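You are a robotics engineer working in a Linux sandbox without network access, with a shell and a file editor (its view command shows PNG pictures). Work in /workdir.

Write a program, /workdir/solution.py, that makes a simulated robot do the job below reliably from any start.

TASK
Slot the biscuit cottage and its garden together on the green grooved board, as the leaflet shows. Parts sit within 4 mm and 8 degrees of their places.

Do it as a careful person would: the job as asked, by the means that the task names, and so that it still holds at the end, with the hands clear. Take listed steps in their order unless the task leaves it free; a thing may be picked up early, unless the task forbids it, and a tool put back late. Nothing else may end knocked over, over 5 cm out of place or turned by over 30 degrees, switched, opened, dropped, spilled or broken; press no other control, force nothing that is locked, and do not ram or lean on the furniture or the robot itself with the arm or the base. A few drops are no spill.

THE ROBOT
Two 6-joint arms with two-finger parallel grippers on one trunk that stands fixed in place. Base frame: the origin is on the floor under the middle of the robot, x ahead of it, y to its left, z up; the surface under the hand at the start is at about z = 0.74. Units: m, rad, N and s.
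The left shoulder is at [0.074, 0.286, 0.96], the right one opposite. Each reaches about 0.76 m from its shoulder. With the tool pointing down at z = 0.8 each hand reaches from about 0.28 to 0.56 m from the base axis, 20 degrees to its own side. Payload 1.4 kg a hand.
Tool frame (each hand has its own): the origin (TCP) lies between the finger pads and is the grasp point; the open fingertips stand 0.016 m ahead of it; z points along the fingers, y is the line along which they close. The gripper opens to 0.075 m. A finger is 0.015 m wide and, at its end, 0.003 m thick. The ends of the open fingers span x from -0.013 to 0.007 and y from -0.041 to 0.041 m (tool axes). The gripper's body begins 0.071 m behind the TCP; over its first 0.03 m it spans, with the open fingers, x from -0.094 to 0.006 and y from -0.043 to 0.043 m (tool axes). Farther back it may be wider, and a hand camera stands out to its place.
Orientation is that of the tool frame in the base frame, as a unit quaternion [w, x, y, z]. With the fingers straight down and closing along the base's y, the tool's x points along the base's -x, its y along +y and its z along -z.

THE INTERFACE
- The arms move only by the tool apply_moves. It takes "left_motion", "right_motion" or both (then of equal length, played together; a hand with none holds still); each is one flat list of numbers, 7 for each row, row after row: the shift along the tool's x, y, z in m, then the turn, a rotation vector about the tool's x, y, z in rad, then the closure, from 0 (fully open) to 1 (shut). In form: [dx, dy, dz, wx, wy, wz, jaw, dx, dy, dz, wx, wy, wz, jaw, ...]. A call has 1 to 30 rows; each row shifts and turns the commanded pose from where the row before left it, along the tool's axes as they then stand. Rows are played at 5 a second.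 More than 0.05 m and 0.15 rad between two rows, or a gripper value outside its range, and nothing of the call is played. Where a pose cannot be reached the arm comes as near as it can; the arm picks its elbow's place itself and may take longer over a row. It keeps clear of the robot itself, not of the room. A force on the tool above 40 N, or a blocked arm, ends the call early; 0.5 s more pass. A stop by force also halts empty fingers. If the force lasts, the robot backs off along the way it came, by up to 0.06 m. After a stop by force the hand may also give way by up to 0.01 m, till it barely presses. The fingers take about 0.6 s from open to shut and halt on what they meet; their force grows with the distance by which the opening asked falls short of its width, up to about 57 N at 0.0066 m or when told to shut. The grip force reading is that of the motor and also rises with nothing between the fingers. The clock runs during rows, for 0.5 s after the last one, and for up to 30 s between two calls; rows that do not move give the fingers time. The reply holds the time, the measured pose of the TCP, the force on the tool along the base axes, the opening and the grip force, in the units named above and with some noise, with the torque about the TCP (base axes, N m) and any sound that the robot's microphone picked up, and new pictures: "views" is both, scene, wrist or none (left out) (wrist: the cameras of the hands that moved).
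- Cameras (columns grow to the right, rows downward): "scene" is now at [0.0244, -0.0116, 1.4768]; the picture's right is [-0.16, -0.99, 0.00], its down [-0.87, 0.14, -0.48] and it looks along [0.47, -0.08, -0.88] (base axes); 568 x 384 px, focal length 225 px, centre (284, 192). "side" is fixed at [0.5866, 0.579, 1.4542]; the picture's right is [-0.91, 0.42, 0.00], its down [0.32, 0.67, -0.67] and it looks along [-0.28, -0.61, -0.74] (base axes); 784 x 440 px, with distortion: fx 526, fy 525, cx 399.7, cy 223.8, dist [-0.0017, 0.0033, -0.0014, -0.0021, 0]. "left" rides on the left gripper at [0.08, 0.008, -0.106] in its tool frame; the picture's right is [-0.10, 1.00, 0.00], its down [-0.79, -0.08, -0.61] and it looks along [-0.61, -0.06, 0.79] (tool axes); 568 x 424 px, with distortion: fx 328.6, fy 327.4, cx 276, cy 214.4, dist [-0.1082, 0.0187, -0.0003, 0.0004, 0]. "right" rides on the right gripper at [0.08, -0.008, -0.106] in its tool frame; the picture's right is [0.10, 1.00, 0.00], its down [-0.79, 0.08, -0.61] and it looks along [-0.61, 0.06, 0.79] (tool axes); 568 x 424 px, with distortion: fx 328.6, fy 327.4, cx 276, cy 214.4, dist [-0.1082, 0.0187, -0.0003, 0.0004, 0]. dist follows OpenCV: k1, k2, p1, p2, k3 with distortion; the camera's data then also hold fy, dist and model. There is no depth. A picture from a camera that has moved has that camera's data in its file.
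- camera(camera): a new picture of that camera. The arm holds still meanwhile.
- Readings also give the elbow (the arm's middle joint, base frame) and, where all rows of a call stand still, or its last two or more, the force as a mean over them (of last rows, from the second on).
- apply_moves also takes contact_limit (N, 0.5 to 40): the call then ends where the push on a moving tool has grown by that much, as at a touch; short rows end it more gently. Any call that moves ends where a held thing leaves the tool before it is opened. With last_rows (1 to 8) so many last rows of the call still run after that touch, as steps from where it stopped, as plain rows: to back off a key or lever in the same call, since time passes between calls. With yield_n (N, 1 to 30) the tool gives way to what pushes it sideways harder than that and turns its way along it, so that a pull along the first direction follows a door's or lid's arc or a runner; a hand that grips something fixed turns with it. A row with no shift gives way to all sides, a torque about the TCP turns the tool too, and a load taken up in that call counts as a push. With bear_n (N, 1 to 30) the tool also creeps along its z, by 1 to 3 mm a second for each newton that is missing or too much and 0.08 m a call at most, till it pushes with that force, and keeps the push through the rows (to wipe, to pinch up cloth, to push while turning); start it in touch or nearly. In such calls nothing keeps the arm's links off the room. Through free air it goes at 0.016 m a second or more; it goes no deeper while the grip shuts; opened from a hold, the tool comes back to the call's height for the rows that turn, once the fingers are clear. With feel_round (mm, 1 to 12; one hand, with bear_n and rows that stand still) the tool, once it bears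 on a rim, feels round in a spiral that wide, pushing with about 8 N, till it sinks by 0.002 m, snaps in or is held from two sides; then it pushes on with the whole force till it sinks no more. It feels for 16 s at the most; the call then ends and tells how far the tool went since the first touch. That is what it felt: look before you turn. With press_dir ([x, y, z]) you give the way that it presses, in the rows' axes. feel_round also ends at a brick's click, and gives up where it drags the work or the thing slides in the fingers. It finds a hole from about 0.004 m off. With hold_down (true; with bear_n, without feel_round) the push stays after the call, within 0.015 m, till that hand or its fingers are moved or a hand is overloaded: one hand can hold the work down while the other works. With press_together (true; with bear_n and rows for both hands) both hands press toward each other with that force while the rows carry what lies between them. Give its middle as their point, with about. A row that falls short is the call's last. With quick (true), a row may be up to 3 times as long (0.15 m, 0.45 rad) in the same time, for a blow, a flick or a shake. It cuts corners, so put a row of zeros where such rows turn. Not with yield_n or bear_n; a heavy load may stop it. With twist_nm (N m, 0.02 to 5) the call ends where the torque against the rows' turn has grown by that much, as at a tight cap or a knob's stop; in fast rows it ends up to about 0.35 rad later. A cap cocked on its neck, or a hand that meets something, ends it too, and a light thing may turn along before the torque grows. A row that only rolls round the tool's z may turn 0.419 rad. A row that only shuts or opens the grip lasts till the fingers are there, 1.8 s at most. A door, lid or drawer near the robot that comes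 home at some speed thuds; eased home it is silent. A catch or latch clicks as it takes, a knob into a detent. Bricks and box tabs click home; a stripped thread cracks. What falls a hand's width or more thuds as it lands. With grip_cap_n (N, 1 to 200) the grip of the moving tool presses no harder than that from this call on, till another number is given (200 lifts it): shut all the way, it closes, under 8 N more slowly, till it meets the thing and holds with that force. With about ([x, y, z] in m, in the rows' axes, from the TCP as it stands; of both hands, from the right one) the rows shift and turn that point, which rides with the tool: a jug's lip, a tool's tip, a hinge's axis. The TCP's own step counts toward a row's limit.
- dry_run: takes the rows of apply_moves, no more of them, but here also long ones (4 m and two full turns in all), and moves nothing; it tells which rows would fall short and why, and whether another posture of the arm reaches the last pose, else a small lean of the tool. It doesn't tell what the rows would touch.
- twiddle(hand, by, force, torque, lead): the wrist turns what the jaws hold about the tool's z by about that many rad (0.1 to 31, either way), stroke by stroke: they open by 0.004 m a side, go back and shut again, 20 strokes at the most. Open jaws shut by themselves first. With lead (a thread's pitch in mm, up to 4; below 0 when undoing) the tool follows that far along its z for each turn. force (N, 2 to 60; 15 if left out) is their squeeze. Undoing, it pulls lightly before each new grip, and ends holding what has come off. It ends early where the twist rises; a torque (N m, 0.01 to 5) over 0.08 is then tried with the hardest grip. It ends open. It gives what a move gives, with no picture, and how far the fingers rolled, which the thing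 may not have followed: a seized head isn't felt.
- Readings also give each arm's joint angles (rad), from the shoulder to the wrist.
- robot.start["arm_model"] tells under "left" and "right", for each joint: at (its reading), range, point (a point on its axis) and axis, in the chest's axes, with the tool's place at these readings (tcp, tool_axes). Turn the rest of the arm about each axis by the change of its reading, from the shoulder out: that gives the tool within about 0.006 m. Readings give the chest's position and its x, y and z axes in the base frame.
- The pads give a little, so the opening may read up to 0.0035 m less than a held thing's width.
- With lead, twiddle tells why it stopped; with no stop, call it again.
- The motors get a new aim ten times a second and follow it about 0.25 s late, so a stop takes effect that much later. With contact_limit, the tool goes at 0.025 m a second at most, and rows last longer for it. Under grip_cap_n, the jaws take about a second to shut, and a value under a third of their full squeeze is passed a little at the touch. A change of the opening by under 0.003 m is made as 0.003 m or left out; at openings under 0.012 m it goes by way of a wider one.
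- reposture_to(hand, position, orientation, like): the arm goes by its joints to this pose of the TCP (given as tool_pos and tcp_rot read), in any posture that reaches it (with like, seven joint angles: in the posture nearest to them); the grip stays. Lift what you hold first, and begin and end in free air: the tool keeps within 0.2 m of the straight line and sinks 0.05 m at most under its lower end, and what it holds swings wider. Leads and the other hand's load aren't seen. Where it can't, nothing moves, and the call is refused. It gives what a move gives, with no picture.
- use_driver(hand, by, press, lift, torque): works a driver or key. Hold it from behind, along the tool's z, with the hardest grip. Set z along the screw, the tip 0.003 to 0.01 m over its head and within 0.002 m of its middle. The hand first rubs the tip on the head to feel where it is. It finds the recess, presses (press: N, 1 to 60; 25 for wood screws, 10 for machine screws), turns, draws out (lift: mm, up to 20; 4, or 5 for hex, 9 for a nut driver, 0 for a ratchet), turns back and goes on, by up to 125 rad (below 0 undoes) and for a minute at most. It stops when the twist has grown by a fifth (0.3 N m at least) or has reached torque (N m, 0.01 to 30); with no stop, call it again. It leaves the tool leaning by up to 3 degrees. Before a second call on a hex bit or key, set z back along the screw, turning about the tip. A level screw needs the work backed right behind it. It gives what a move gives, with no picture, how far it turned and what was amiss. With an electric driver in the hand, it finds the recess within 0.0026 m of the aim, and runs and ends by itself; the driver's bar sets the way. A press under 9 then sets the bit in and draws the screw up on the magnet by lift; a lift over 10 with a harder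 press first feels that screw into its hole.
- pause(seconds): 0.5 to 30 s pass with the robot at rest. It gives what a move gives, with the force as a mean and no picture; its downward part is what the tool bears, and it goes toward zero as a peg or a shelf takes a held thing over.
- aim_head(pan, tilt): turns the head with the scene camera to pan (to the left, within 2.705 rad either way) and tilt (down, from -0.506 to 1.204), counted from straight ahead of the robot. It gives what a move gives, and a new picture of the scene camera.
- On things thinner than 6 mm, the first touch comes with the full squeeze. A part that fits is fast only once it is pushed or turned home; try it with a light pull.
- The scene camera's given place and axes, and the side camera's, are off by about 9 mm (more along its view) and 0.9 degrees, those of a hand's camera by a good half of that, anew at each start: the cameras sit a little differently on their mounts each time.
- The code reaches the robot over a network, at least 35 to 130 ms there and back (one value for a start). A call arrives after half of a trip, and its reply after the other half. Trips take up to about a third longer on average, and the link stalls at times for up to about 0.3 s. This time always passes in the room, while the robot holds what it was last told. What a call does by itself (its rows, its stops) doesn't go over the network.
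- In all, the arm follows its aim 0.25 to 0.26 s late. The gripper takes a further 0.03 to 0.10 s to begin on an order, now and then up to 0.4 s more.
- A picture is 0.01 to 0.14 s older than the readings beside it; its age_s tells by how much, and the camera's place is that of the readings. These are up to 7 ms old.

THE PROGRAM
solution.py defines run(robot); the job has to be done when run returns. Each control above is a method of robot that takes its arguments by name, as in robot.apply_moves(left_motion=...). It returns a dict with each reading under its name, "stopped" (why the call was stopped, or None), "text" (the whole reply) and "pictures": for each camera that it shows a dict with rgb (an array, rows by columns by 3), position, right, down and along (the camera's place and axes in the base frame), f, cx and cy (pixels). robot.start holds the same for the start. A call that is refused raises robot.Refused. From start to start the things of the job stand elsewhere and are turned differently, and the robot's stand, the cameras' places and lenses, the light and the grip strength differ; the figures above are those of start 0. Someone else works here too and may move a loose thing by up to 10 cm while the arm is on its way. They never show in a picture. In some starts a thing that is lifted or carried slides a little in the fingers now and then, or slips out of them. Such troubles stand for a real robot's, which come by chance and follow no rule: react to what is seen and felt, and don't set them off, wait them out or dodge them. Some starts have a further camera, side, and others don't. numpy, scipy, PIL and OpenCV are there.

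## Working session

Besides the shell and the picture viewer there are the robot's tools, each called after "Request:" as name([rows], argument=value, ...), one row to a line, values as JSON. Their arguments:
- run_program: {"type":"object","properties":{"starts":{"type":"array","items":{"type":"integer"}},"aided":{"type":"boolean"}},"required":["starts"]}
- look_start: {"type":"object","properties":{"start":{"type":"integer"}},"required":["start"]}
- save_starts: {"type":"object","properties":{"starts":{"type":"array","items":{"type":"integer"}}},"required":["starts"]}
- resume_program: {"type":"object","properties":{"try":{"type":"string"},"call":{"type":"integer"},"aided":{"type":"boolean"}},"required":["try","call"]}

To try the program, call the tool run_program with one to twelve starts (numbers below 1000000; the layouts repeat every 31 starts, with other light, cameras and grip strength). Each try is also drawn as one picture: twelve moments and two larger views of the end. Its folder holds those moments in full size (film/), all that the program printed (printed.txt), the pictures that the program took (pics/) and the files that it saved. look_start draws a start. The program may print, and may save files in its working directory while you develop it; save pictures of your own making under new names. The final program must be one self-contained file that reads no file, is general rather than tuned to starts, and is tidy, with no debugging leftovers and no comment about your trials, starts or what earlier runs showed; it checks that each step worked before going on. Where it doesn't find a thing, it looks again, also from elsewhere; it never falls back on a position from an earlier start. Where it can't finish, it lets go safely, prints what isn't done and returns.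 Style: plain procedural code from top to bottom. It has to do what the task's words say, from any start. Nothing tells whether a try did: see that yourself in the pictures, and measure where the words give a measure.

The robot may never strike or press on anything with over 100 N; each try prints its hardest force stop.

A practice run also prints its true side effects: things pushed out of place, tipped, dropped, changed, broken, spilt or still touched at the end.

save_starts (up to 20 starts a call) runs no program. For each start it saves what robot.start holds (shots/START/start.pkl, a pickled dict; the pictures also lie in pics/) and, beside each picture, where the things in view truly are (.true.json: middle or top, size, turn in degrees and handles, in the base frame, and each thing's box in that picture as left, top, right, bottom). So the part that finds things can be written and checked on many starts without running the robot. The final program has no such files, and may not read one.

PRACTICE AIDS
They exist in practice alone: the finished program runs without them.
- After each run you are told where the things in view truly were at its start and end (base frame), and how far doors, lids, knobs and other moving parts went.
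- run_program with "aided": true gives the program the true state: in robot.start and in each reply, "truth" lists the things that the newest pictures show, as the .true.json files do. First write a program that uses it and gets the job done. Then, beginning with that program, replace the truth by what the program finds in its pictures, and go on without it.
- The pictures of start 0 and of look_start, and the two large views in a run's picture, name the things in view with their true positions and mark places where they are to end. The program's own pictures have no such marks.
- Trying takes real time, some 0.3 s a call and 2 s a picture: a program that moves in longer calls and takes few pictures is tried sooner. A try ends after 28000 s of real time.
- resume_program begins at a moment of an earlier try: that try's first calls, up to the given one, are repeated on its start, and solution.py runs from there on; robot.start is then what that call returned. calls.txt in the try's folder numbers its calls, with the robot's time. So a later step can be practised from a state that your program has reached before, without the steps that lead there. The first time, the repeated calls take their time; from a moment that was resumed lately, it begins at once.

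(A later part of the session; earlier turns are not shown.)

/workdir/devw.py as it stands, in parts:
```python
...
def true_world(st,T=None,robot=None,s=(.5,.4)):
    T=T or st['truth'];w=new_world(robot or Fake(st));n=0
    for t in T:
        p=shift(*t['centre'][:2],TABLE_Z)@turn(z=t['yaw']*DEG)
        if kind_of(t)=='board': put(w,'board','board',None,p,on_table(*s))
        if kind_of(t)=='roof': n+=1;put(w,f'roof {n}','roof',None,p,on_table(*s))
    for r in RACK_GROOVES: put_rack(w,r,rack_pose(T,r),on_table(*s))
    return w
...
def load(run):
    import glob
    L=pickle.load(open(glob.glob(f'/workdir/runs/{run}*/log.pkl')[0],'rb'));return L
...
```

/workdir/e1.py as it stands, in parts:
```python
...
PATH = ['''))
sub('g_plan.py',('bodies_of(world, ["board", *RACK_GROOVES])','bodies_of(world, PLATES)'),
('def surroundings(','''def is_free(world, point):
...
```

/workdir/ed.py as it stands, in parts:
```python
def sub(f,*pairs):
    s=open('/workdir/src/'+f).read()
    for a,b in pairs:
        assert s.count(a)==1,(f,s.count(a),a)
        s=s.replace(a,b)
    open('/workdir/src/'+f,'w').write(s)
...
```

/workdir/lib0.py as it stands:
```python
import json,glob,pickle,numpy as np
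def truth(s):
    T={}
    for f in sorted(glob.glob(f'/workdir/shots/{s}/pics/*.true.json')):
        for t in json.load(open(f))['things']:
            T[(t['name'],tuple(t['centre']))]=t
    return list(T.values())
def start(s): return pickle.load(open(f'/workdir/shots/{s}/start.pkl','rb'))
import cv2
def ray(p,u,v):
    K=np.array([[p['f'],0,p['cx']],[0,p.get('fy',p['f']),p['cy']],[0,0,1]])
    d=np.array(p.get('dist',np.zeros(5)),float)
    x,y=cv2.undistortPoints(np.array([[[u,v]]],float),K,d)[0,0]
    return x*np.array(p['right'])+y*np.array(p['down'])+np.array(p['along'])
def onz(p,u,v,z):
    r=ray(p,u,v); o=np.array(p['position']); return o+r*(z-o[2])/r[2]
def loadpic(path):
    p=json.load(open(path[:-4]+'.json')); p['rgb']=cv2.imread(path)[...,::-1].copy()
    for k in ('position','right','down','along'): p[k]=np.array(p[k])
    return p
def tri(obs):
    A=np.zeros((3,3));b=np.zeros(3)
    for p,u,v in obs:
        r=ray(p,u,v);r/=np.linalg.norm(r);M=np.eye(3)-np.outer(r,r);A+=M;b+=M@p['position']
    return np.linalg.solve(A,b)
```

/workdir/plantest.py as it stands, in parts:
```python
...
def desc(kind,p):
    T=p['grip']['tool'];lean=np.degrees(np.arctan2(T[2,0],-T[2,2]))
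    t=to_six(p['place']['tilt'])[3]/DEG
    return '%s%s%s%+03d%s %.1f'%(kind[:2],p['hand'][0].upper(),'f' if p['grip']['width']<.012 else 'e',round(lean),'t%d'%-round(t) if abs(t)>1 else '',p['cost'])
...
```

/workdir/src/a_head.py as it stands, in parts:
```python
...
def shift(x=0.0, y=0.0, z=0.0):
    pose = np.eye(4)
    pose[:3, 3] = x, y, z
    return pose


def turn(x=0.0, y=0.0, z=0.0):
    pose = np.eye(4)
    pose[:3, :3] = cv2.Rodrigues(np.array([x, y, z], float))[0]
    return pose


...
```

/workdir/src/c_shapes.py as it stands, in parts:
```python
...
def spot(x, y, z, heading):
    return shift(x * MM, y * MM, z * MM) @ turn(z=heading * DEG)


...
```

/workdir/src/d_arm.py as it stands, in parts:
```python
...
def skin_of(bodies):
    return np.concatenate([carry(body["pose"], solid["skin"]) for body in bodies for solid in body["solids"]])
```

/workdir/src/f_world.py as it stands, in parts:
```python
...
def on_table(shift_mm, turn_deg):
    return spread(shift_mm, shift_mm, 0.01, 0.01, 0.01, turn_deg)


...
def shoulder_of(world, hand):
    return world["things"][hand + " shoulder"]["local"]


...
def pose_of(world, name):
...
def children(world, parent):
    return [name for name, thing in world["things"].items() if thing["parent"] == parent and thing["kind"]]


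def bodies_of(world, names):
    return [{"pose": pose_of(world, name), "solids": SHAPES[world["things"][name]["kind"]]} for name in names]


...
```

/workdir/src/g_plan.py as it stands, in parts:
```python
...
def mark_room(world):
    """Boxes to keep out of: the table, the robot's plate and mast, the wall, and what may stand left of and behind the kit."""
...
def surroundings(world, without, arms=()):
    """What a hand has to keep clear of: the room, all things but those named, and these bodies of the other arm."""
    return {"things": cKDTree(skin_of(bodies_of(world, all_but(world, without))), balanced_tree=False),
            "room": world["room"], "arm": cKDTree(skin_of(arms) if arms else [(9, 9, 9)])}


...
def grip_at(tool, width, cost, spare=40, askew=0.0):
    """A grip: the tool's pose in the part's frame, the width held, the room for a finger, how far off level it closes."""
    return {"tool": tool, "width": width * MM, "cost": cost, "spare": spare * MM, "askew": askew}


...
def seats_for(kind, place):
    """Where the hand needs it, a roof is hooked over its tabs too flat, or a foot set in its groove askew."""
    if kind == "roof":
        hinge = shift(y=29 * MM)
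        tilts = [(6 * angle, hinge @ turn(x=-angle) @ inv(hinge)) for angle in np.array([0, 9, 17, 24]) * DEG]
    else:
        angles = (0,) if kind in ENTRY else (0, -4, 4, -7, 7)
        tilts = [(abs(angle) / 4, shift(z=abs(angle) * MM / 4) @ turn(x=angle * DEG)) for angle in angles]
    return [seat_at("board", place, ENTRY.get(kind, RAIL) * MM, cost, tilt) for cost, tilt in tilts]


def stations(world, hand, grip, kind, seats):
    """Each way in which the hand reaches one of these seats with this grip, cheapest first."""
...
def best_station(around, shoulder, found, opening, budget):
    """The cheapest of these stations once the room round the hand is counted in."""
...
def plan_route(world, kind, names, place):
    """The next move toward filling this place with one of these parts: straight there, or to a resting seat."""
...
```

```bash
cd /workdir; cat devrun.py sm.sh res.py pl.sh ed.py
```

```text
"""dev wrapper: logs world snapshots at each picture, and prints what the helpers do"""
import sys,time,copy,pickle
import core
from core import *
LOG=[];T0=time.time()
def say(*a): print('%4d'%(time.time()-T0),*a,flush=True)
def snap(w): return copy.deepcopy({k:(v.astype('f8') if k=='cov' else v) for k,v in w.items() if k not in('robot','reading','lens')})|{'reading':{k:v for k,v in w['reading'].items() if k not in('pictures','arm_model')}}
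def f(x,k=1e3,n=1): return np.round(np.asarray(x,float)*k,n)
def six(x): return '%s %s'%(f(x[:3]),f(x[3:],1/DEG))
class Spy:
    def __init__(s,r): s.r=r;s.start=r.start;s.Refused=r.Refused;s.n=0;s.truth=None
    def __getattr__(s,k):
        def call(**a):
            r=getattr(s.r,k)(**a);s.n+=1;s.last=r
            if r.get('truth'): s.truth=r['truth']
            ex=[l for l in r['text'].split('\n') if 'sound' in l or 'reach' in l or 'leant' in l or 'clear of' in l]
            if r.get('stopped') or ex: say('  !! call',s.n,k,r.get('stopped'),ex)
            return r
        return call
def wrap(name,after):
    g=getattr(core,name)
    def h(*a,**k):
        r=g(*a,**k);after(r,*a,**k);return r
    setattr(core,name,h)
def _look(v,w,c):
    pic=dict(w['robot'].last['pictures'][c]);pic['rgb']=cv2.imencode('.png',pic['rgb'])[1]
    LOG.append({'world':snap(w),'camera':c,'pic':pic,'call':w['robot'].n,'truth':w['robot'].truth});v['no']=len(LOG)-1
wrap('look',_look)
_track=core.track
def track_(w,v,name,*a,**k):
    b=inv(pose_of(w,v['camera']))@pose_of(w,name);l=w['things'][name]['local'].copy();r=_track(w,v,name,*a,**k)
    say('   pic',v.get('no'),v['camera'][:5],name,None if r is None else round(r,2),'rel',f(np.linalg.norm(to_six(inv(b)@inv(pose_of(w,v['camera']))@pose_of(w,name))[:3])),'own',six(to_six(inv(l)@w['things'][name]['local'])),true_off(w,name) if w['things'][name]['parent'] in('board',*HANDS) else '')
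    if 'no' in v: LOG[v['no']]['after']=snap(w)
    return r
core.track=track_
wrap('travel',lambda r,w,h,*a,**k:say('  travel',h,r,f(pose_of(w,h)[:3,3],1,3),'lead',six(core.lead_of(w,h)),'call',w['robot'].n))
def main(robot,body):
    out=sys.stdout;sys.stdout=open('dev.txt','w',buffering=1)
    try: body(Spy(robot))
    except Exception:
        import traceback;traceback.print_exc(file=sys.stdout);traceback.print_exc(file=out)
    finally:
        pickle.dump(LOG,open('log.pkl','wb'));pickle.dump(STEPS,open('steps.pkl','wb'));sys.stdout=out
        pickle.dump([x for h in HANDS for x in [e for e in LOG if e['camera']==h][:1]],open('lens.pkl','wb'))
def desc(p):
    T=p['grip']['tool'];return '%s %s %s%+d at %s tilt %d cost %.1f to %s %s'%(p['pick']['name'],p['hand'],'face' if p['grip']['width']<.012 else 'edge',round(np.degrees(np.arctan2(T[2,0],-T[2,2]))),f(T[:3,3],n=0),round(to_six(p['place']['tilt'])[3]/DEG),p['cost'],p['place']['parent'],f(p['place']['local'][:2,3],n=0))
_take=core.take
def take_(w,p):
    say('TAKE',desc(p),'call',w['robot'].n);r=_take(w,p);say(' took',r,w['reading'][p['hand']+'_grip_width'],w['reading'][p['hand']+'_gripper_force'],'call',w['robot'].n);return r
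core.take=take_
def _set(r,w,h,g,n,seat):
    k=w['things'][n]['kind'];say(' set',r,n,'misfit',f(min(dev_misfit(w,n,q) for q in PLACES[k]),1),'pre',' '.join(TR),'call',w['robot'].n,'t',w['reading']['t']);TR.clear()
_seek=core.seek
def seek_(w,n):
    b=pose_of(w,n)[:3,3];say('SEEK',n,f(b,n=0),'call',w['robot'].n);r=_seek(w,n);say(' sought',r,n,f(pose_of(w,n)[:3,3],n=0));return r
core.seek=seek_
_rake=core.rake
def rake_(w,n,t,d):
    say('RAKE',n,six(to_six(pose_of(w,n))),f(d),'call',w['robot'].n);r=_rake(w,n,t,d);say(' raked',r,n,six(to_six(pose_of(w,n))));return r
core.rake=rake_
wrap('table_sightings',lambda r,w,v,n,*a:say('   sight',n,[(round(float(s),2),*f(p[:2,3],n=0).tolist()) for s,p in r]))
wrap('set_in',_set)
_off=core.offset_from;TR=[]
def off_(w,n,t,way):
    r=_off(w,n,t,way);h=w['things'][n]['parent'];e='%.1f/%.1f/%.0f'%(r[0]*1e3,r[1]*1e3,-(pose_of(w,h)[:3,:3]@core.lead_of(w,h)[:3])@way*1e3)
    if not TR or TR[-1]!=e: TR.append(e)
    return r
core.offset_from=off_
def _low(r,*a): say('  lower',r,' '.join(TR));TR.clear()
wrap('lower',_low)
def _lin(r,*a): say('  line',r,' '.join(TR));TR.clear()
wrap('line_up',_lin)
wrap('sway',lambda r,*a:TR.append('W'))
wrap('watch',lambda r,w,h,n,*a,**k:say('  watch',h,r,'dist',f(np.linalg.norm((pose_of(w,h+' camera')-pose_of(w,n[0]))[:3,3]),n=0)))
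STEPS=[]
_open=core.open_work
def open_(w,k):
    if not STEPS or STEPS[-1]['call']!=w['robot'].n: STEPS.append({'call':w['robot'].n,'kind':k,'world':snap(w)})
    return _open(w,k)
core.open_work=open_
def restore(robot,run,call):
    import glob
    d=glob.glob(f'/workdir/runs/{run}*/')[0];S=[s for s in pickle.load(open(d+'steps.pkl','rb')) if s['call']==call][0]
    w=S['world'];w['robot']=robot;robot.n=call;w['lens']={}
    for h in HANDS:
        q=dict(next(x for x in pickle.load(open(d+'lens.pkl','rb')) if x['camera']==h)['pic']);q['rgb']=cv2.imdecode(q['rgb'],1);w['lens'][h]=make_view(q);LOG.append({'camera':h,'pic':dict(q,rgb=cv2.imencode('.png',q['rgb'])[1]),'world':snap(w)})
    return w,S['kind']
def true_off(w,name):
    '''true minus estimated place of a part's middle against the board (board axes, mm)'''
    T=w['robot'].truth
    if not T: return ''
    k=w['things'][name]['kind'];B=[t for t in T if 'board' in t['name']];P=[t for t in T if t['name'].startswith(k)]
    if not(B and P) or k not in SKINS or k=='board': return ''
    Bt=shift(*B[0]['centre'][:2],TABLE_Z)@turn(z=B[0]['yaw']*DEG)
    e=carry(inv(pose_of(w,'board'))@pose_of(w,name),(SKINS[k].min(0)+SKINS[k].max(0))/2)
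    t=min(P,key=lambda t:np.linalg.norm(carry(inv(Bt),np.array(t['centre']))-e))
    return 'TRUE-EST %s tilt %s/%.0f'%(f(carry(inv(Bt),np.array(t['centre']))-e),t['tilt'],np.degrees(np.arccos(pose_of(w,name)[2,2])))
def _reach(r,w,h,g,*a): say('   reach',r,six(to_six(inv(g)@pose_of(w,h))),'call',w['robot'].n)
wrap('reach',_reach)
def _survey(r,w):
    say('survey',r)
    for n in children(w,None): say('  ',n,six(to_six(pose_of(w,n))))
wrap('survey',_survey)
wrap('build',lambda r,w,k:r or say('FAILED',k))
_review=core.review
def review_(w): say('REVIEW call',w['robot'].n);_review(w)
core.review=review_
def _end(r,w):
    say('END t',w['reading']['t'],'cpu',round(time.process_time()),'open',{k:len(_open(w,k)[0]) for k in ORDER if _open(w,k)[0]})
    say('  worst',max((min(dev_misfit(w,n,q) for q in PLACES[t['kind']]),n) for n,t in w['things'].items() if t['kind'] in PLACES))
wrap('clear_hands',_end)
def dev_misfit(w,n,q):
    t=w['things'][n];l=t['local'];t['local']=inv(pose_of(w,'board'))@pose_of(w,n);r=core.misfit(w,n,q);t['local']=l;return r
wrap('measure_room',lambda r,w,v:say('  room wall',f(w['wall'],n=0),'leaflet',f(w['leaflet'],n=0)))
wrap('squeeze',lambda r,w,h,*a:say('   squeezed',f(w['reading'][h+'_grip_width']),w['reading'][h+'_gripper_force']))

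PLAYS=open('plays.txt','w',buffering=1) if 'runs' not in __import__('os').listdir('.') else None
def _play(r,w,h,*a,**k):
    if PLAYS:
        R=w['reading'];T=read_pose(R,h);L=core.lead_of(w,h)
        print(w['robot'].n,h[0],'t',R['t'],'pos',f(T[:3,3]),'lead',f(T[:3,:3]@L[:3]),f(T[:3,:3]@L[3:],1/DEG),'dq',f(joints_for(SHOULDER[h],w['aim'][h])-w['joints'][h],n=0),'q',f(w['joints'][h],1,2),'F',R.get(h+'_force'),f(R[h+'_grip_width']),R[h+'_gripper_force'],file=PLAYS)
wrap('play',_play)
#!/bin/bash
for d in /workdir/runs/$1_*; do echo "== $(basename $d)"; grep -E "END|worst|FAILED|SEEK|sought|survey False|RAKE|!!|set False|took False|Error" $d/dev.txt | sed 's/np.float64//g;s/  */ /g' | cut -c1-130 | head -${2:-14}; done
import sys
open('/workdir/solution.py','w').write(f'''import sys; sys.path.insert(0,'/workdir')
import devrun,core
from core import *
def body(robot):
    w,kind=devrun.restore(robot,'{sys.argv[1]}',{sys.argv[2]})
    for k in ORDER[ORDER.index(kind):][:{sys.argv[3]}]:
        if not core.build(w,k): break
def run(robot): devrun.main(robot,body)
''')
#!/bin/bash
# pl.sh RUN first last
awk -v a=$2 -v b=$3 '$1>=a && $1<=b' /workdir/runs/$1*/plays.txt | sed 's/  */ /g;s/\[ /[/g;s/ \]/]/g;s/, / /g'
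def sub(f,*pairs):
    s=open('/workdir/src/'+f).read()
    for a,b in pairs:
        assert s.count(a)==1,(f,s.count(a),a)
        s=s.replace(a,b)
    open('/workdir/src/'+f,'w').write(s)
def redo(f,start,end,new):
    s=open('/workdir/src/'+f).read();a=s.index(start);b=s.index(end,a+1) if end else len(s)
    open('/workdir/src/'+f,'w').write(s[:a]+new+s[b:])
```

```bash
cd /workdir; cat v/gp2.py; cat devw.py; ls runs | tail -30; ls runs/035_start49 | head -30
```

```text
import sys;sys.path.insert(0,'/workdir')
from devw import *
import glob
for r in sys.argv[1:]:
    S=pickle.load(open(glob.glob(f'/workdir/runs/{r}*/steps.pkl')[0],'rb'));w=S[0]['world']
    print(r,'wall',round(w['wall'],3),'shoulder',shoulder_of(w,'right')[:3,3].round(4),[pose_of(w,f'gumdrop {i}')[:2,3].round(4) for i in (1,2)],joint_bias(w,'right').round(3))
from core import *
from lib0 import start,truth
import pickle
def kind_of(t): return t['name'].replace(' biscuit','').replace('grooved ','')
def rack_pose(T,rack):
    ks={k for k,*_ in RACK_GROOVES[rack]};P=[t for t in T if kind_of(t) in ks]
    yaw=np.median([t['yaw'] for t in P]);R=turn(z=yaw*DEG)
    u=[t for t in P if sum(k==kind_of(t) for k,*_ in RACK_GROOVES[rack])==sum(kind_of(q)==kind_of(t) for q in P)]
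    c=np.mean([t['centre'] for t in u],0);m=np.mean([(x,y,0) for k,x,y,_ in RACK_GROOVES[rack] if k in map(kind_of,u)],0)*MM
    return shift(*(c-carry(R,m))[:2],TABLE_Z)@R
class Fake:
    def __init__(s,st): s.start=st
def true_world(st,T=None,robot=None,s=(.5,.4)):
    T=T or st['truth'];w=new_world(robot or Fake(st));n=0
    for t in T:
        p=shift(*t['centre'][:2],TABLE_Z)@turn(z=t['yaw']*DEG)
        if kind_of(t)=='board': put(w,'board','board',None,p,on_table(*s))
        if kind_of(t)=='roof': n+=1;put(w,f'roof {n}','roof',None,p,on_table(*s))
    for r in RACK_GROOVES: put_rack(w,r,rack_pose(T,r),on_table(*s))
    return w
def view_of(w,r,c):
    v=make_view(r['pictures'][c]);v['camera']=c+' camera'
    if c not in HANDS and v['camera'] not in w['things']: put(w,v['camera'],None,None,v['pose'],HEAD_ERROR)
    v['pose']=pose_of(w,v['camera']);return v
def show(w,v,names=None,z=2,**k):
    v['pose']=pose_of(w,v['camera']);names=names or all_but(w,[])
    return draw(v,bodies_of(w,names),occluders(w,v['camera'],names),z=z,flip=v['camera'].split()[0] in HANDS,**k)
def load(run):
    import glob
    L=pickle.load(open(glob.glob(f'/workdir/runs/{run}*/log.pkl')[0],'rb'));return L
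def at(L,i,key='world'):
    import copy
    e=L[i];w=copy.deepcopy(e.get(key,e['world']));p=dict(e['pic']);p['rgb']=cv2.imdecode(p['rgb'],1)
    v=make_view(p);v['camera']=e['camera']+' camera';v['pose']=pose_of(w,v['camera'])
    w['lens']={}
    for h in HANDS:
        q=dict(next(x for x in L if x['camera']==h)['pic']);q['rgb']=cv2.imdecode(q['rgb'],1);w['lens'][h]=make_view(q)
    return w,v
019_start21
019_start9
020_start21
021_start21
022_start9
023_start21
024_start9
025_start9
026_start9
027_start9
028_start21
029_start9
030_start21
030_start39
030_start43
030_start56
030_start60
030_start9
031_start56
032_start56
033_start39
034_start39
035_start42
035_start43
035_start49
035_start52
035_start53
035_start57
035_start59
035_start60
calls.txt
dev.txt
film
film.png
lens.pkl
log.pkl
pics
plays.txt
printed.txt
solution.py
steps.pkl
```

```bash
cd /workdir; cat plantest.py; cat v/gp.py; python - <<'E'
import json
L=json.load(open('layout.json'));print(type(L),str(L)[:600])
E
./sm.sh 035 8 | head -70
```

```text
from devw import *
import time,sys,json
from multiprocessing import Pool
def desc(kind,p):
    T=p['grip']['tool'];lean=np.degrees(np.arctan2(T[2,0],-T[2,2]))
    t=to_six(p['place']['tilt'])[3]/DEG
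    return '%s%s%s%+03d%s %.1f'%(kind[:2],p['hand'][0].upper(),'f' if p['grip']['width']<.012 else 'e',round(lean),'t%d'%-round(t) if abs(t)>1 else '',p['cost'])
def one(s):
    st=start(s);w=true_world(st,truth(s));lay=json.load(open('layout.json'))[str(s)];w['wall']=lay['wall'];w['leaflet']=lay['leaflet'];mark_room(w);rng=np.random.default_rng(s+int(sys.argv[1])*100)
    for h in HANDS: w['bias'][h+' error']=rng.normal(0,.025,6)*(s>=0)
    g=pose_of(w,'garden rack')[:3,3]
    for i,(x,y) in enumerate(lay['gum']): put(w,f'gumdrop {i+1}','gumdrop',None,shift(x,y,.74),on_table(1,1))
    out=[];t0=time.time()
    for kind in ORDER:
        free=list(PLACES[kind]);names=[n for n,t in w['things'].items() if t['kind']==kind]
        while free:
            if kind=='roof' and len(free)==1:
                T=w['things'][names[0]]['local']
                if T[0,3]<.25: T[0,3]=.28
            ps=[plan_route(w,kind,names,pl) for pl in free]
            k=int(np.argmax([p['cost'] if p else 99 for p in ps]));p=ps[k];n=p['pick']['name'] if p else names[0];o=''
            if p and p['place']['local'] is not free[k]:
                put(w,n,kind,p['place']['parent'],p['place']['local'],GROOVE_PLAY);o=desc(kind,p)+'>';p=plan_route(w,kind,[n],free[k])
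            put(w,n,kind,'board',free.pop(k),GROOVE_PLAY);names.remove(n)
            if not p or o or p["cost"]>2.2: out.append(o+(desc(kind,p) if p else kind[:2]+' ******'))
    b=pose_of(w,'board')
    return '%2d %.2f %4d '%(s,b[0,3],np.degrees(np.arctan2(b[1,0],b[0,0])))+'|'.join(out)+' %ds'%(time.time()-t0)
if __name__=='__main__':
    for l in Pool(2).imap(one,list(map(int,sys.argv[2:])) or range(31)): print(l,flush=True)
import sys;sys.path.insert(0,'/workdir')
from devw import *
import json,time
from multiprocessing import Pool
def one(s):
    st=start(s);w=true_world(st,truth(s));lay=json.load(open('/workdir/layout.json'))[str(s)];w['wall']=lay['wall'];w['leaflet']=lay['leaflet'];mark_room(w);rng=np.random.default_rng(s+int(sys.argv[1])*100)
    for h in HANDS: w['bias'][h+' error']=rng.normal(0,.025,6)
    for kind in ORDER[:7]:
        for n,pl in zip([n for n,t in w['things'].items() if t['kind']==kind],PLACES[kind]): put(w,n,kind,'board',pl,GROOVE_PLAY)
    out=[]
    for i,(x,y) in enumerate(lay['gum']): put(w,f'gumdrop {i+1}','gumdrop',None,shift(x,max(y,lay['wall']+.019),.74),on_table(1,1))
    for i in (1,2):
        t=time.time();n=f'gumdrop {i}';g=pose_of(w,n)[:3,3];p=plan_route(w,'gumdrop',[n],PLACES['gumdrop'][0]);o='(%.2f,%.0f) '%(g[0],(g[1]-lay['wall'])*1e3)
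        if p:
            T=p['grip']['tool'];sh=shoulder_of(w,p['hand']);room=min(arm_gap(surroundings(w,[n]),sh,joints_for(sh,t_),opening_for(p['grip'],.008)) for t_ in p['pick']['tools'])
            o+='%s lean %.0f askew %.0f room %.1f cost %.1f %s'%(p['hand'],np.degrees(np.arctan2(T[2,0],-T[2,2])),p['grip']['askew']/DEG,room*1e3,p['cost'],p['place']['parent'])
        else: o+='****'
        if not p or p['cost']>1.5: out.append(o+' %ds'%(time.time()-t))
    return '%d '%s+' | '.join(out)
for l in Pool(2).imap(one,list(map(int,sys.argv[2:]))): print(l,flush=True)
<class 'dict'> {'0': {'wall': -0.445, 'leaflet': -0.12899999999999956, 'gum': [[0.261, -0.213], [0.223, -0.357]]}, '1': {'wall': -0.445, 'leaflet': -0.2559999999999997, 'gum': [[0.317, -0.169], [0.26, -0.306]]}, '2': {'wall': -0.445, 'leaflet': -0.3829999999999998, 'gum': [[0.49, -0.4], [0.251, -0.137]]}, '3': {'wall': -0.445, 'leaflet': -0.32699999999999974, 'gum': [[0.459, -0.406], [0.24, -0.315]]}, '4': {'wall': -0.445, 'leaflet': -0.32699999999999974, 'gum': [[0.34, -0.135], [0.32, -0.277]]}, '5': {'wall': -0.445, 'leaflet': -0.13999999999999957, 'gum': [[0.541, -0.139], [0.27, -0.14]]}, '6': {'wall': -0
== 035_start42
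 251 RAKE board [502. -39.6 740. ] [ -0. -0. -95.3] 42.0 call 96
1334 set False fence 3 misfit [19.6 0.2] pre 10.3/4.6/2 call 554 t 1090.8
1544 END t 1231.8 cpu 139 open {}
1544 worst (((1.1126453358983461), (0.3857559605481691)), 'roof 1')
== 035_start43
 58 SEEK board [379. -34. 740.] call 8
 75 sought True board [ 359. -101. 740.]
 642 SEEK roof 2 [ 447. -122. 821.] call 269
 657 sought True roof 2 [ 518. -106. 740.]
 772 FAILED roof
 783 END t 692.2 cpu 91 open {'roof': 1, 'toadstool': 1, 'frog': 1, 'gumdrop': 2, 'gate': 1, 'fence': 4}
 783 worst (((365.64757168675845), (0.08165714104487663)), 'gumdrop 1')
== 035_start49
 126 RAKE board [512.6 36.8 740. ] [0. 0. 3.8] 42.0 call 39
 863 SEEK roof 1 [456. 68. 821.] call 396
1138 sought False roof 1 [400. 0. 0.]
1138 FAILED roof
1143 END t 1037.2 cpu 155 open {'roof': 2, 'toadstool': 1, 'frog': 1, 'gumdrop': 2, 'gate': 1, 'fence': 4}
1143 worst (((823.1494205299651), (91.24092463826699)), 'roof 1')
== 035_start52
 618 RAKE roof 2 [216.5 204.8 740. ] [ 0. 0. 94.5] 73.5 call 257
 897 !! call 366 apply_moves None ["left hand out of reach, approached as far as the arm can: row 20 (row 20: the arm would meet t
 897 took False 0.0358 0.0 call 366
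 982 RAKE board [387.6 -67.2 740. ] [ -0.1 0.1 -94.3] 34.6 call 393
1167 !! call 459 apply_moves stopped in row 4 (right hand): the held thing left the tool; the commanded pose is now the measured o
1257 !! call 489 apply_moves stopped in row 3 (right hand): the held thing left the tool; the commanded pose is now the measured o
1587 END t 1302.8 cpu 163 open {}
1587 worst (((1.7406324251352605), (3.3490101157552674)), 'fence 4')
== 035_start53
 440 set False wall 2 misfit [23.5 1.4] pre 6.3/6.7/1 call 178 t 366.5
 791 RAKE roof 1 [208.5 186.6 740. ] [ -0. -0. 102.6] 81.5 call 343
1251 RAKE board [388.9 -34.8 740. ] [ 0.1 0.1 -88.4] 42.0 call 501
1315 took False 0.075 0.1 call 513
1327 took False 0.075 0.1 call 513
1339 took False 0.075 0.1 call 513
1351 took False 0.075 0.1 call 513
1363 took False 0.075 0.1 call 513
== 035_start57
 57 SEEK board [404. -3. 740.] call 6
 74 sought True board [406. -3. 740.]
1042 FAILED gumdrop
1061 END t 867.7 cpu 118 open {'gumdrop': 1, 'gate': 1, 'fence': 4}
1061 worst (((397.8724284924657), (0.07034984296608761)), 'gumdrop 1')
== 035_start59
 576 RAKE roof 2 [221.5 144.7 740. ] [-0. -0. 91.] 68.5 call 255
 983 !! call 417 apply_moves stopped in row 3 (right hand): the held thing left the tool; the commanded pose is now the measured o
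1060 !! call 444 apply_moves stopped in row 3 (right hand): the held thing left the tool; the commanded pose is now the measured o
1444 END t 1124.8 cpu 129 open {}
1444 worst (((0.9458694229973614), (0.16985439069034267)), 'gumdrop 1')
== 035_start60
 824 SEEK gumdrop 1 [ 348. -258. 740.] call 367
 834 sought True gumdrop 1 [ 293. -342. 740.]
 834 took False 0.0357 0.0 call 371
 894 RAKE board [485.7 -2.3 740. ] [ 0. 0.1 -88.7] 42.0 call 395
 942 FAILED gumdrop
 952 END t 803.1 cpu 92 open {'gumdrop': 1, 'gate': 1, 'fence': 4}
 952 worst (((391.33752526303687), (0.09669980881149368)), 'gumdrop 2')
```

```bash
cd /workdir; for r in 035_start43 035_start49; do echo == $r; grep -n -E "TAKE roof|SEEK roof" runs/$r/dev.txt; done; awk '/TAKE roof/{c++} c>=1' runs/035_start43/dev.txt | sed 's/np.float64//g;s/  */ /g' | cut -c1-190 | head -48
```

```text
== 035_start43
224: 556 TAKE roof 2 right edge-21 at [-5.  0. 17.] tilt -24 cost 2.8 to board [-80.  36.] call 226
267: 642 SEEK roof 2 [ 447. -122.  821.] call 269
277: 663 TAKE roof 1 left edge+0 at [-0.  0. 16.] tilt 0 cost 3.4 to None [260.  80.] call 275
291: 701 TAKE roof 1 left edge-49 at [-11.   0.  15.] tilt 0 cost 1.9 to board [-80.  36.] call 296
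== 035_start49
318: 773 TAKE roof 1 left edge-35 at [-9.  0. 17.] tilt -24 cost 3.2 to board [-10.  36.] call 358
361: 863 SEEK roof 1 [456.  68. 821.] call 396
 556 TAKE roof 2 right edge-21 at [-5. 0. 17.] tilt -24 cost 2.8 to board [-80. 36.] call 226
 561 travel left True [0.331 0.331 1.153] lead [ 2.7 -0.1 -0.4] [ 0.2 0.4 -0.3] call 227
 570 travel right True [0.249 0.205 0.788] lead [ 0.3 -3.2 1.5] [0.2 0.3 0. ] call 229
 571 pic 49 right roof 2 0.92 rel 6.6 own [-0.5 -0. 0. ] [ 0. -0. 0.] 
 573 reach True [ 0.6 -0.9 0.3] [-0. 0.1 -0. ] call 233
 574 reach True [0.9 0.7 0.5] [ 0. -0. 0.1] call 235
 577 reach True [-1.7 0.9 -4.6] [-0.4 0.3 0.3] call 238
 580 squeezed 56.8 6.3
 583 reach True [2.1 0.1 2.8] [ 0.1 0.1 -0.1] call 242
 583 took True 0.0568 6.1 call 242
 589 travel right True [ 0.469 -0.121 0.869] lead [-1.5 -1. -5. ] [ 0.5 -0.3 -0.1] call 243
 594 travel left True [0.422 0.023 1.04 ] lead [-0.1 -1.1 2.7] [ 0.4 -0. 0.2] call 244
 594 watch left True dist 361.0
 595 pic 50 left board 0.69 rel 2.5 own [-0.3 0.1 -0. ] [-0. 0. -0.] 
 595 pic 50 left roof 2 0.82 rel 2.6 own [ 0.2 -0.5 0.2] [-0.2 0.1 -0.2] TRUE-EST [-0.5 -2.5 3.6] tilt 80/10
 596 pic 51 right board 0.62 rel 1.0 own [0.1 0.1 0. ] [-0. -0. 0.1] 
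 597 pic 51 right roof 2 0.87 rel 5.3 own [3.9 0.5 3.2] [-0.1 -1.3 0.2] TRUE-EST [-0.5 0.8 0.6] tilt 80/10
 600 line True 25.4/4.1/-4 15.7/2.6/-7 18.7/1.1/-5 16.5/0.7/-7
 606 lower True 16.5/0.7/-7 11.9/1.0/-6 6.4/1.4/-6 1.6/0.9/-6 1.1/0.4/-3
 608 pic 52 left board 0.71 rel 0.4 own [-0.2 0.2 -0. ] [-0. 0. -0.] 
 608 pic 52 left roof 2 0.83 rel 1.7 own [-0.1 -0. 0.1] [ 0. 0.1 -0. ] TRUE-EST [-0.2 0.1 0.5] tilt 80/10
 612 reach True [-0.5 0.4 1.6] [ 0.1 -0. -0.1] call 257
 613 pic 53 left board 0.59 rel 0.2 own [-0.1 0.1 0. ] [-0. -0. 0.] 
 613 pic 53 left roof 2 0.14 rel 0.0 own [0. 0. 0.] [0. 0. 0.] TRUE-EST [-68.6 -0.3 -71.4] tilt 97/34
 616 travel left True [0.329 0.33 1.153] lead [1.4 2.1 2.3] [-0. -0.1 -0.3] call 259
 620 travel right True [ 0.412 -0.152 0.907] lead [ 0. 0.5 -2. ] [-0.1 0.1 0.2] call 260
 620 watch right True dist 228.0
 621 pic 54 right board 0.52 rel 1.2 own [-0.1 -0.1 0. ] [0. 0. 0.] 
 622 pic 54 right roof 2 0.09 rel 0.0 own [0. 0. 0.] [0. 0. 0.] TRUE-EST [-68.6 -0.3 -71.4] tilt 97/34
 626 travel left True [ 0.462 -0.052 0.896] lead [-0.6 -1.1 2.9] [-0.3 0.4 -0.2] call 262
 626 watch left True dist 219.0
 627 pic 55 left board 0.52 rel 1.6 own [ 0. 0.3 -0. ] [-0. 0. -0.] 
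 627 pic 55 left roof 2 0.11 rel 0.0 own [0. 0. 0.] [0. 0. 0.] TRUE-EST [-68.6 -0.3 -71.4] tilt 97/34
 635 travel right True [ 0.435 -0.197 0.898] lead [ 0.8 -1.8 -1.6] [0.1 0.2 0.6] call 265
 635 watch right True dist 230.0
 637 travel right True [ 0.469 -0.179 0.886] lead [ 1.5 -1.4 0.7] [ 0.1 -0. -0. ] call 266
 637 watch right True dist 212.0
 639 pic 56 right board 0.5 rel 2.1 own [ 0.3 0. -0. ] [-0. 0. -0.] 
 639 pic 56 right roof 2 0.09 rel 0.0 own [0. 0. 0.] [0. 0. 0.] TRUE-EST [-68.6 -0.3 -71.4] tilt 97/34
 641 travel left True [ 0.44 -0.061 0.914] lead [ 0.1 -0.6 -0.4] [ 0.3 -0.2 0.3] call 268
 641 watch left True dist 233.0
 642 pic 57 left board 0.53 rel 0.9 own [ 0. 0.1 -0. ] [ 0. -0. 0.] 
 642 pic 57 left roof 2 0.1 rel 0.0 own [0. 0. 0.] [0. 0. 0.] TRUE-EST [-68.6 -0.3 -71.4] tilt 97/34
 642 SEEK roof 2 [ 447. -122. 821.] call 269
 645 travel left True [0.33 0.33 1.153] lead [2.8 1.2 1.6] [-0.1 0.2 0.2] call 270
 650 travel right True [ 0.334 -0.307 1.147] lead [-1.9 0.1 -2.2] [ 0.5 -0.2 -0.3] call 272
 651 sight roof 2 [(0.89, 525.0, -107.0), (0.74, 534.0, -105.0)]
 651 pic 58 scene roof 2 0.56 rel 4.5 own [ 2.6 3.1 -0. ] [0. 0. 3.3] 
```

```bash
cd /workdir; python - <<'E'
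from ed import *
sub('g_plan.py',("tilts = [(6 * angle, hinge @ turn(x=-angle) @ inv(hinge)) for angle in np.array([0, 9, 17, 24]) * DEG]","tilts = [(8 * angle, hinge @ turn(x=-angle) @ inv(hinge)) for angle in np.array([0, 5, 9, 13]) * DEG]"))
E
cat > v/rp.py <<'E'
import sys;sys.path.insert(0,'/workdir')
from devw import *
from plantest import desc
import json,time,copy
from multiprocessing import Pool
def one(s):
    st=start(s);w=true_world(st,truth(s));lay=json.load(open('/workdir/layout.json'))[str(s)];w['wall']=lay['wall'];w['leaflet']=lay['leaflet'];mark_room(w);rng=np.random.default_rng(s+int(sys.argv[1])*100)
    for h in HANDS: w['bias'][h+' error']=rng.normal(0,.025,6)
    for i,(x,y) in enumerate(lay['gum']): put(w,f'gumdrop {i+1}','gumdrop',None,shift(x,max(y,lay['wall']+.019),.74),on_table(1,1))
    for kind in ORDER[:4]:
        for n,pl in zip([n for n,t in w['things'].items() if t['kind']==kind],PLACES[kind]): put(w,n,kind,'board',pl,GROOVE_PLAY)
    b=pose_of(w,'board').copy();out='%2d (%.2f %.2f) %4d '%(s,b[0,3],b[1,3],np.degrees(np.arctan2(b[1,0],b[0,0])));w0=w
    for d in (0,.042):
        w=copy.deepcopy(w0);w['things']['board']['local']=shift(x=-min(d,max(0,skin_of(bodies_of(w,["board"]))[:, 0].min() - NEAREST_BOARD_EDGE)))@b
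        kind='roof';free=list(PLACES[kind]);names=['roof 1','roof 2'];res=[];worst=0
        while free:
            if len(free)==1:
                T=w['things'][names[0]]['local']
                if T[0,3]<.27: T[0,3]=.29
            ps=[plan_route(w,kind,names,pl) for pl in free]
            k=int(np.argmax([p['cost'] if p else 99 for p in ps]));p=ps[k];n=p['pick']['name'] if p else names[0];o=''
            worst=max(worst,p['cost'] if p else 99)
            if p and p['place']['local'] is not free[k]:
                put(w,n,kind,p['place']['parent'],p['place']['local'],GROOVE_PLAY);o=desc(kind,p)+'>';p=plan_route(w,kind,[n],free[k])
            put(w,n,kind,'board',free.pop(k),GROOVE_PLAY);names.remove(n)
            res.append(o+(desc(kind,p) if p else '******'))
        out+=' || '+' | '.join(res)
        if worst<2: break
    return out
if __name__=='__main__':
    for l in Pool(2).imap(one,list(map(int,sys.argv[2:])) or range(31)): print(l,flush=True)
E
export OMP_NUM_THREADS=1; time python v/rp.py 1
```

```text
 0 (0.32 0.01)   93  || roLe-35t13 3.6 | roLe+00 0.0 || roLe-35t13 3.6 | roLe+00 0.0
 1 (0.42 0.03)    5  || roLe-42 0.9 | roLe+00 0.0
 2 (0.42 -0.01)  -94  || roRe-28 0.5 | roLe+00 0.0
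 3 (0.36 -0.01)  -13  || roRe-42 1.2 | roLe-07 0.0
 4 (0.52 -0.01)  -91  || roRe-35 0.8 | roLe-14 0.1
 5 (0.37 -0.01)  -86  || roRe-35 0.6 | roLe+00 0.0
 6 (0.39 -0.08)   95  || roRe-35 0.6 | roLe+00 0.0
 7 (0.47 -0.03)  -86  || roRe-28 0.4 | roLe+00 0.0
 8 (0.49 -0.14)  -90  || roRe-35 0.6 | roLe-14 0.2
 9 (0.45 0.02)    7  || roLe-42t5 1.7 | roLe+00 0.0
10 (0.49 -0.01)  -84  || roRe-28 0.4 | roLe-07 0.0
11 (0.51 -0.05)  -96  || roLe-21 0.2 | roRe-14 0.1
12 (0.38 -0.04) -169  || roLe-42t13 3.4 | roLe-14 0.1 || roLe-42t13 3.4 | roLe-14 0.1
13 (0.46 -0.05)  -98  || roRe-28 0.4 | roLe-14 0.1
14 (0.46 -0.05)  -98  || roRe-28 0.4 | roLe-07 0.0
15 (0.37 -0.05)  -88  || roRe-35 0.6 | roLe+00 0.0
16 (0.47 0.01)  -89  || roRe-42 0.9 | roLe-07 0.0
17 (0.48 0.00)  -92  || roLe-42 1.4 | roLe-07 0.0
18 (0.52 0.04)    4  || ****** | roLe+00 0.0 || roLe-42t13 3.1 | roLe+00 0.0
19 (0.42 -0.05)  171  || roRe-49t9 3.4 | roLe-14 0.1 || roRe-49t5 2.2 | roLe-14 0.1
20 (0.45 -0.05)  -91  || roRe-14 0.1 | roLe+00 0.0
21 (0.38 -0.07)  -95  || roRe-28 0.4 | roLe+00 0.0
22 (0.41 -0.03)  -88  || roRe-42 0.9 | roLe+00 0.0
23 (0.46 -0.06)  100  || roRe-28 0.4 | roLe+00 0.0
24 (0.39 -0.02)   -4  || roRe-35 0.9 | roLe+00 0.0
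25 (0.44 -0.09)  178  || ****** | roLe-14 0.1 || roRe-21 7.2>roRe-49t13 5.5 | roLe-14 0.1
26 (0.41 0.00) -163  || roLe-49 2.3 | roLe-14 0.1 || roLe-49 2.2 | roLe-14 0.1
27 (0.41 -0.08)    3  || roLe-42 1.2 | roLe-07 0.0
28 (0.34 -0.11)  -94  || roRe-14 0.1 | roLe+00 0.0
29 (0.49 -0.00)  -89  || roRe-14 0.1 | roLe-07 0.0
30 (0.48 -0.06)  -91  || roRe-28 0.4 | roLe-07 0.0
real	0m18.026s
user	0m29.345s
sys	0m0.291s
```

```bash
cd /workdir; python - <<'E'
from ed import *
sub('g_plan.py',("np.array([0, 5, 9, 13]) * DEG]","np.array([0, 5, 9, 13, 17]) * DEG]"))
E
cat > v/rp2.py <<'E'
import sys;sys.path.insert(0,'/workdir')
from devw import *
from plantest import desc
import json,time,copy,core
from multiprocessing import Pool
def one(s):
    st=start(s);w=true_world(st,truth(s));lay=json.load(open('/workdir/layout.json'))[str(s)];w['wall']=lay['wall'];w['leaflet']=lay['leaflet'];mark_room(w);rng=np.random.default_rng(s+int(sys.argv[1])*100)
    for h in HANDS: w['bias'][h+' error']=rng.normal(0,.025,6)
    for i,(x,y) in enumerate(lay['gum']): put(w,f'gumdrop {i+1}','gumdrop',None,shift(x,max(y,lay['wall']+.019),.74),on_table(1,1))
    for kind in ORDER[:4]:
        for n,pl in zip([n for n,t in w['things'].items() if t['kind']==kind],PLACES[kind]): put(w,n,kind,'board',pl,GROOVE_PLAY)
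    b=pose_of(w,'board').copy();out='%2d (%.2f %.2f) %4d '%(s,b[0,3],b[1,3],np.degrees(np.arctan2(b[1,0],b[0,0])));w0=w
    out+=str([pose_of(w,n)[:2,3].round(2).tolist() for n in ('roof 1','roof 2','house rack','garden rack')])
    for dx,dy,a in ((0,0,0),(-42,0,0),(42,0,0),(0,42,0),(0,-42,0),(0,0,20),(0,0,-20)):
        w=copy.deepcopy(w0);w['things']['board']['local']=shift(dx*MM,dy*MM)@b@turn(z=a*DEG)
        kind='roof';names=['roof 1','roof 2']
        room=surroundings(w,['board',*children(w,'board')])['things'].query(skin_of(bodies_of(w,['board'])))[0].min()
        ps=[plan_route(w,kind,names,pl) for pl in PLACES[kind]]
        p=max(ps,key=lambda p:p['cost'] if p else 99)
        out+='\n    %s room %.0f %s'%((dx,dy,a),room*1e3,(desc(kind,p)+(' >' if p['place']['parent'] is None else '')) if p else '****')
    # what lean would do with no tilt
    w=w0;o=[]
    for lean in range(-91,92,7):
        for h in HANDS:
            tool=spot(np.sign(lean)*25,0,0.5+6.5*abs(np.sin(lean*DEG)),0)@turn(y=lean*DEG)@DOWN@shift(z=-FINGERTIP);g=grip_at(tool,58,0)
            c=[best_station({None:surroundings(w,[])},shoulder_of(w,h),stations(w,h,g,'roof',seats_for('roof',pl)[:1]),.066,np.inf) for pl in PLACES['roof']]
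            o.append((h[0],lean,[x is not None and round(x['cost'],1) for x in c]))
    hard=int(np.argmin([sum(x[2][i] is not False for x in o) for i in (0,1)]))
    return out+'\n    '+' '.join('%s%d:%.1f'%(x[0],x[1],x[2][hard]) for x in o if x[2][hard] is not False)
if __name__=='__main__':
    for l in Pool(2).imap(one,list(map(int,sys.argv[2:])) or range(31)): print(l,flush=True)
E
export OMP_NUM_THREADS=1; time python v/rp2.py 1 0 12 18 19 25 26
```

```text
 0 (0.32 0.01)   93 [[0.32, 0.28], [0.22, 0.27], [0.46, 0.27], [0.43, -0.28]]
    (0, 0, 0) room 30 roLe-28t17 3.2
    (-42, 0, 0) room 33 roLe+07t17 3.5
    (42, 0, 0) room 28 roRe-42 2.2
    (0, 42, 0) room 10 roLe-28t9 2.0
    (0, -42, 0) room 0 roLe+00 1.8 >
    (0, 0, 20) room 24 roRe-42 2.2
    (0, 0, -20) room 12 roLe-14t13 2.8
    l0:0.0
12 (0.38 -0.04) -169 [[0.36, 0.23], [0.26, 0.21], [0.5, 0.22], [0.44, -0.31]]
    (0, 0, 0) room 61 roLe-42t13 3.4
    (-42, 0, 0) room 60 roLe-42 1.2
    (42, 0, 0) room 62 roLe-21 8.7 >
    (0, 42, 0) room 19 roLe-42t9 2.6
    (0, -42, 0) room 34 roLe+00 4.3 >
    (0, 0, 20) room 26 roLe-35 0.7
    (0, 0, -20) room 52 roRe-42t5 1.8
    l-84:1.5 l-77:1.3 l-70:1.2 l-63:1.1 l-56:1.2 l-49:1.6
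18 (0.52 0.04)    4 [[0.46, 0.28], [0.37, 0.24], [0.61, 0.27], [0.58, -0.3]]
    (0, 0, 0) room 44 roLe+00 6.2 >
    (-42, 0, 0) room 41 roLe-42t13 3.1
    (42, 0, 0) room 45 ****
    (0, 42, 0) room 2 roLe+00 6.3 >
    (0, -42, 0) room 86 roLe+00 7.0 >
    (0, 0, 20) room 8 roLe-42 1.2
    (0, 0, -20) room 18 roRe-49t13 5.6
    r-84:1.6 l-77:1.4 r-77:1.7 l-70:2.3
19 (0.42 -0.05)  171 [[0.36, 0.26], [0.26, 0.23], [0.51, 0.2], [0.42, -0.32]]
    (0, 0, 0) room 48 roRe-49t9 3.4
    (-42, 0, 0) room 43 roRe-49 1.3
    (42, 0, 0) room 55 ****
    (0, 42, 0) room 46 roRe-42t13 3.9
    (0, -42, 0) room 7 roRe-49t13 3.6
    (0, 0, 20) room 44 roLe+00 7.4 >
    (0, 0, -20) room 10 roRe-35 0.6
    l-84:1.6
25 (0.44 -0.09)  178 [[0.41, 0.16], [0.32, 0.16], [0.57, 0.16], [0.53, -0.33]]
    (0, 0, 0) room 29 ****
    (-42, 0, 0) room 32 roRe-42t17 3.7
    (42, 0, 0) room 26 ****
    (0, 42, 0) room 37 ****
    (0, -42, 0) room 0 ****
    (0, 0, 20) room 31 roLe+00 8.8 >
    (0, 0, -20) room 0 roRe-42t5 1.8
    l-84:1.5 l-77:1.7
26 (0.41 0.00) -163 [[0.36, 0.24], [0.29, 0.23], [0.51, 0.28], [0.47, -0.3]]
    (0, 0, 0) room 61 roLe-49 2.3
    (-42, 0, 0) room 53 roLe-42 1.1
    (42, 0, 0) room 69 roLe-49t17 4.7
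    (0, 42, 0) room 20 roLe-49 2.1
    (0, -42, 0) room 45 roLe-49t5 2.9
    (0, 0, 20) room 23 roLe-35 0.6
    (0, 0, -20) room 58 roRe-42t17 4.3
    l-84:1.5 l-77:1.3 l-70:1.2 l-63:1.1 l-56:1.2 l-49:1.6
real	0m59.355s
user	1m31.335s
sys	0m0.129s
```

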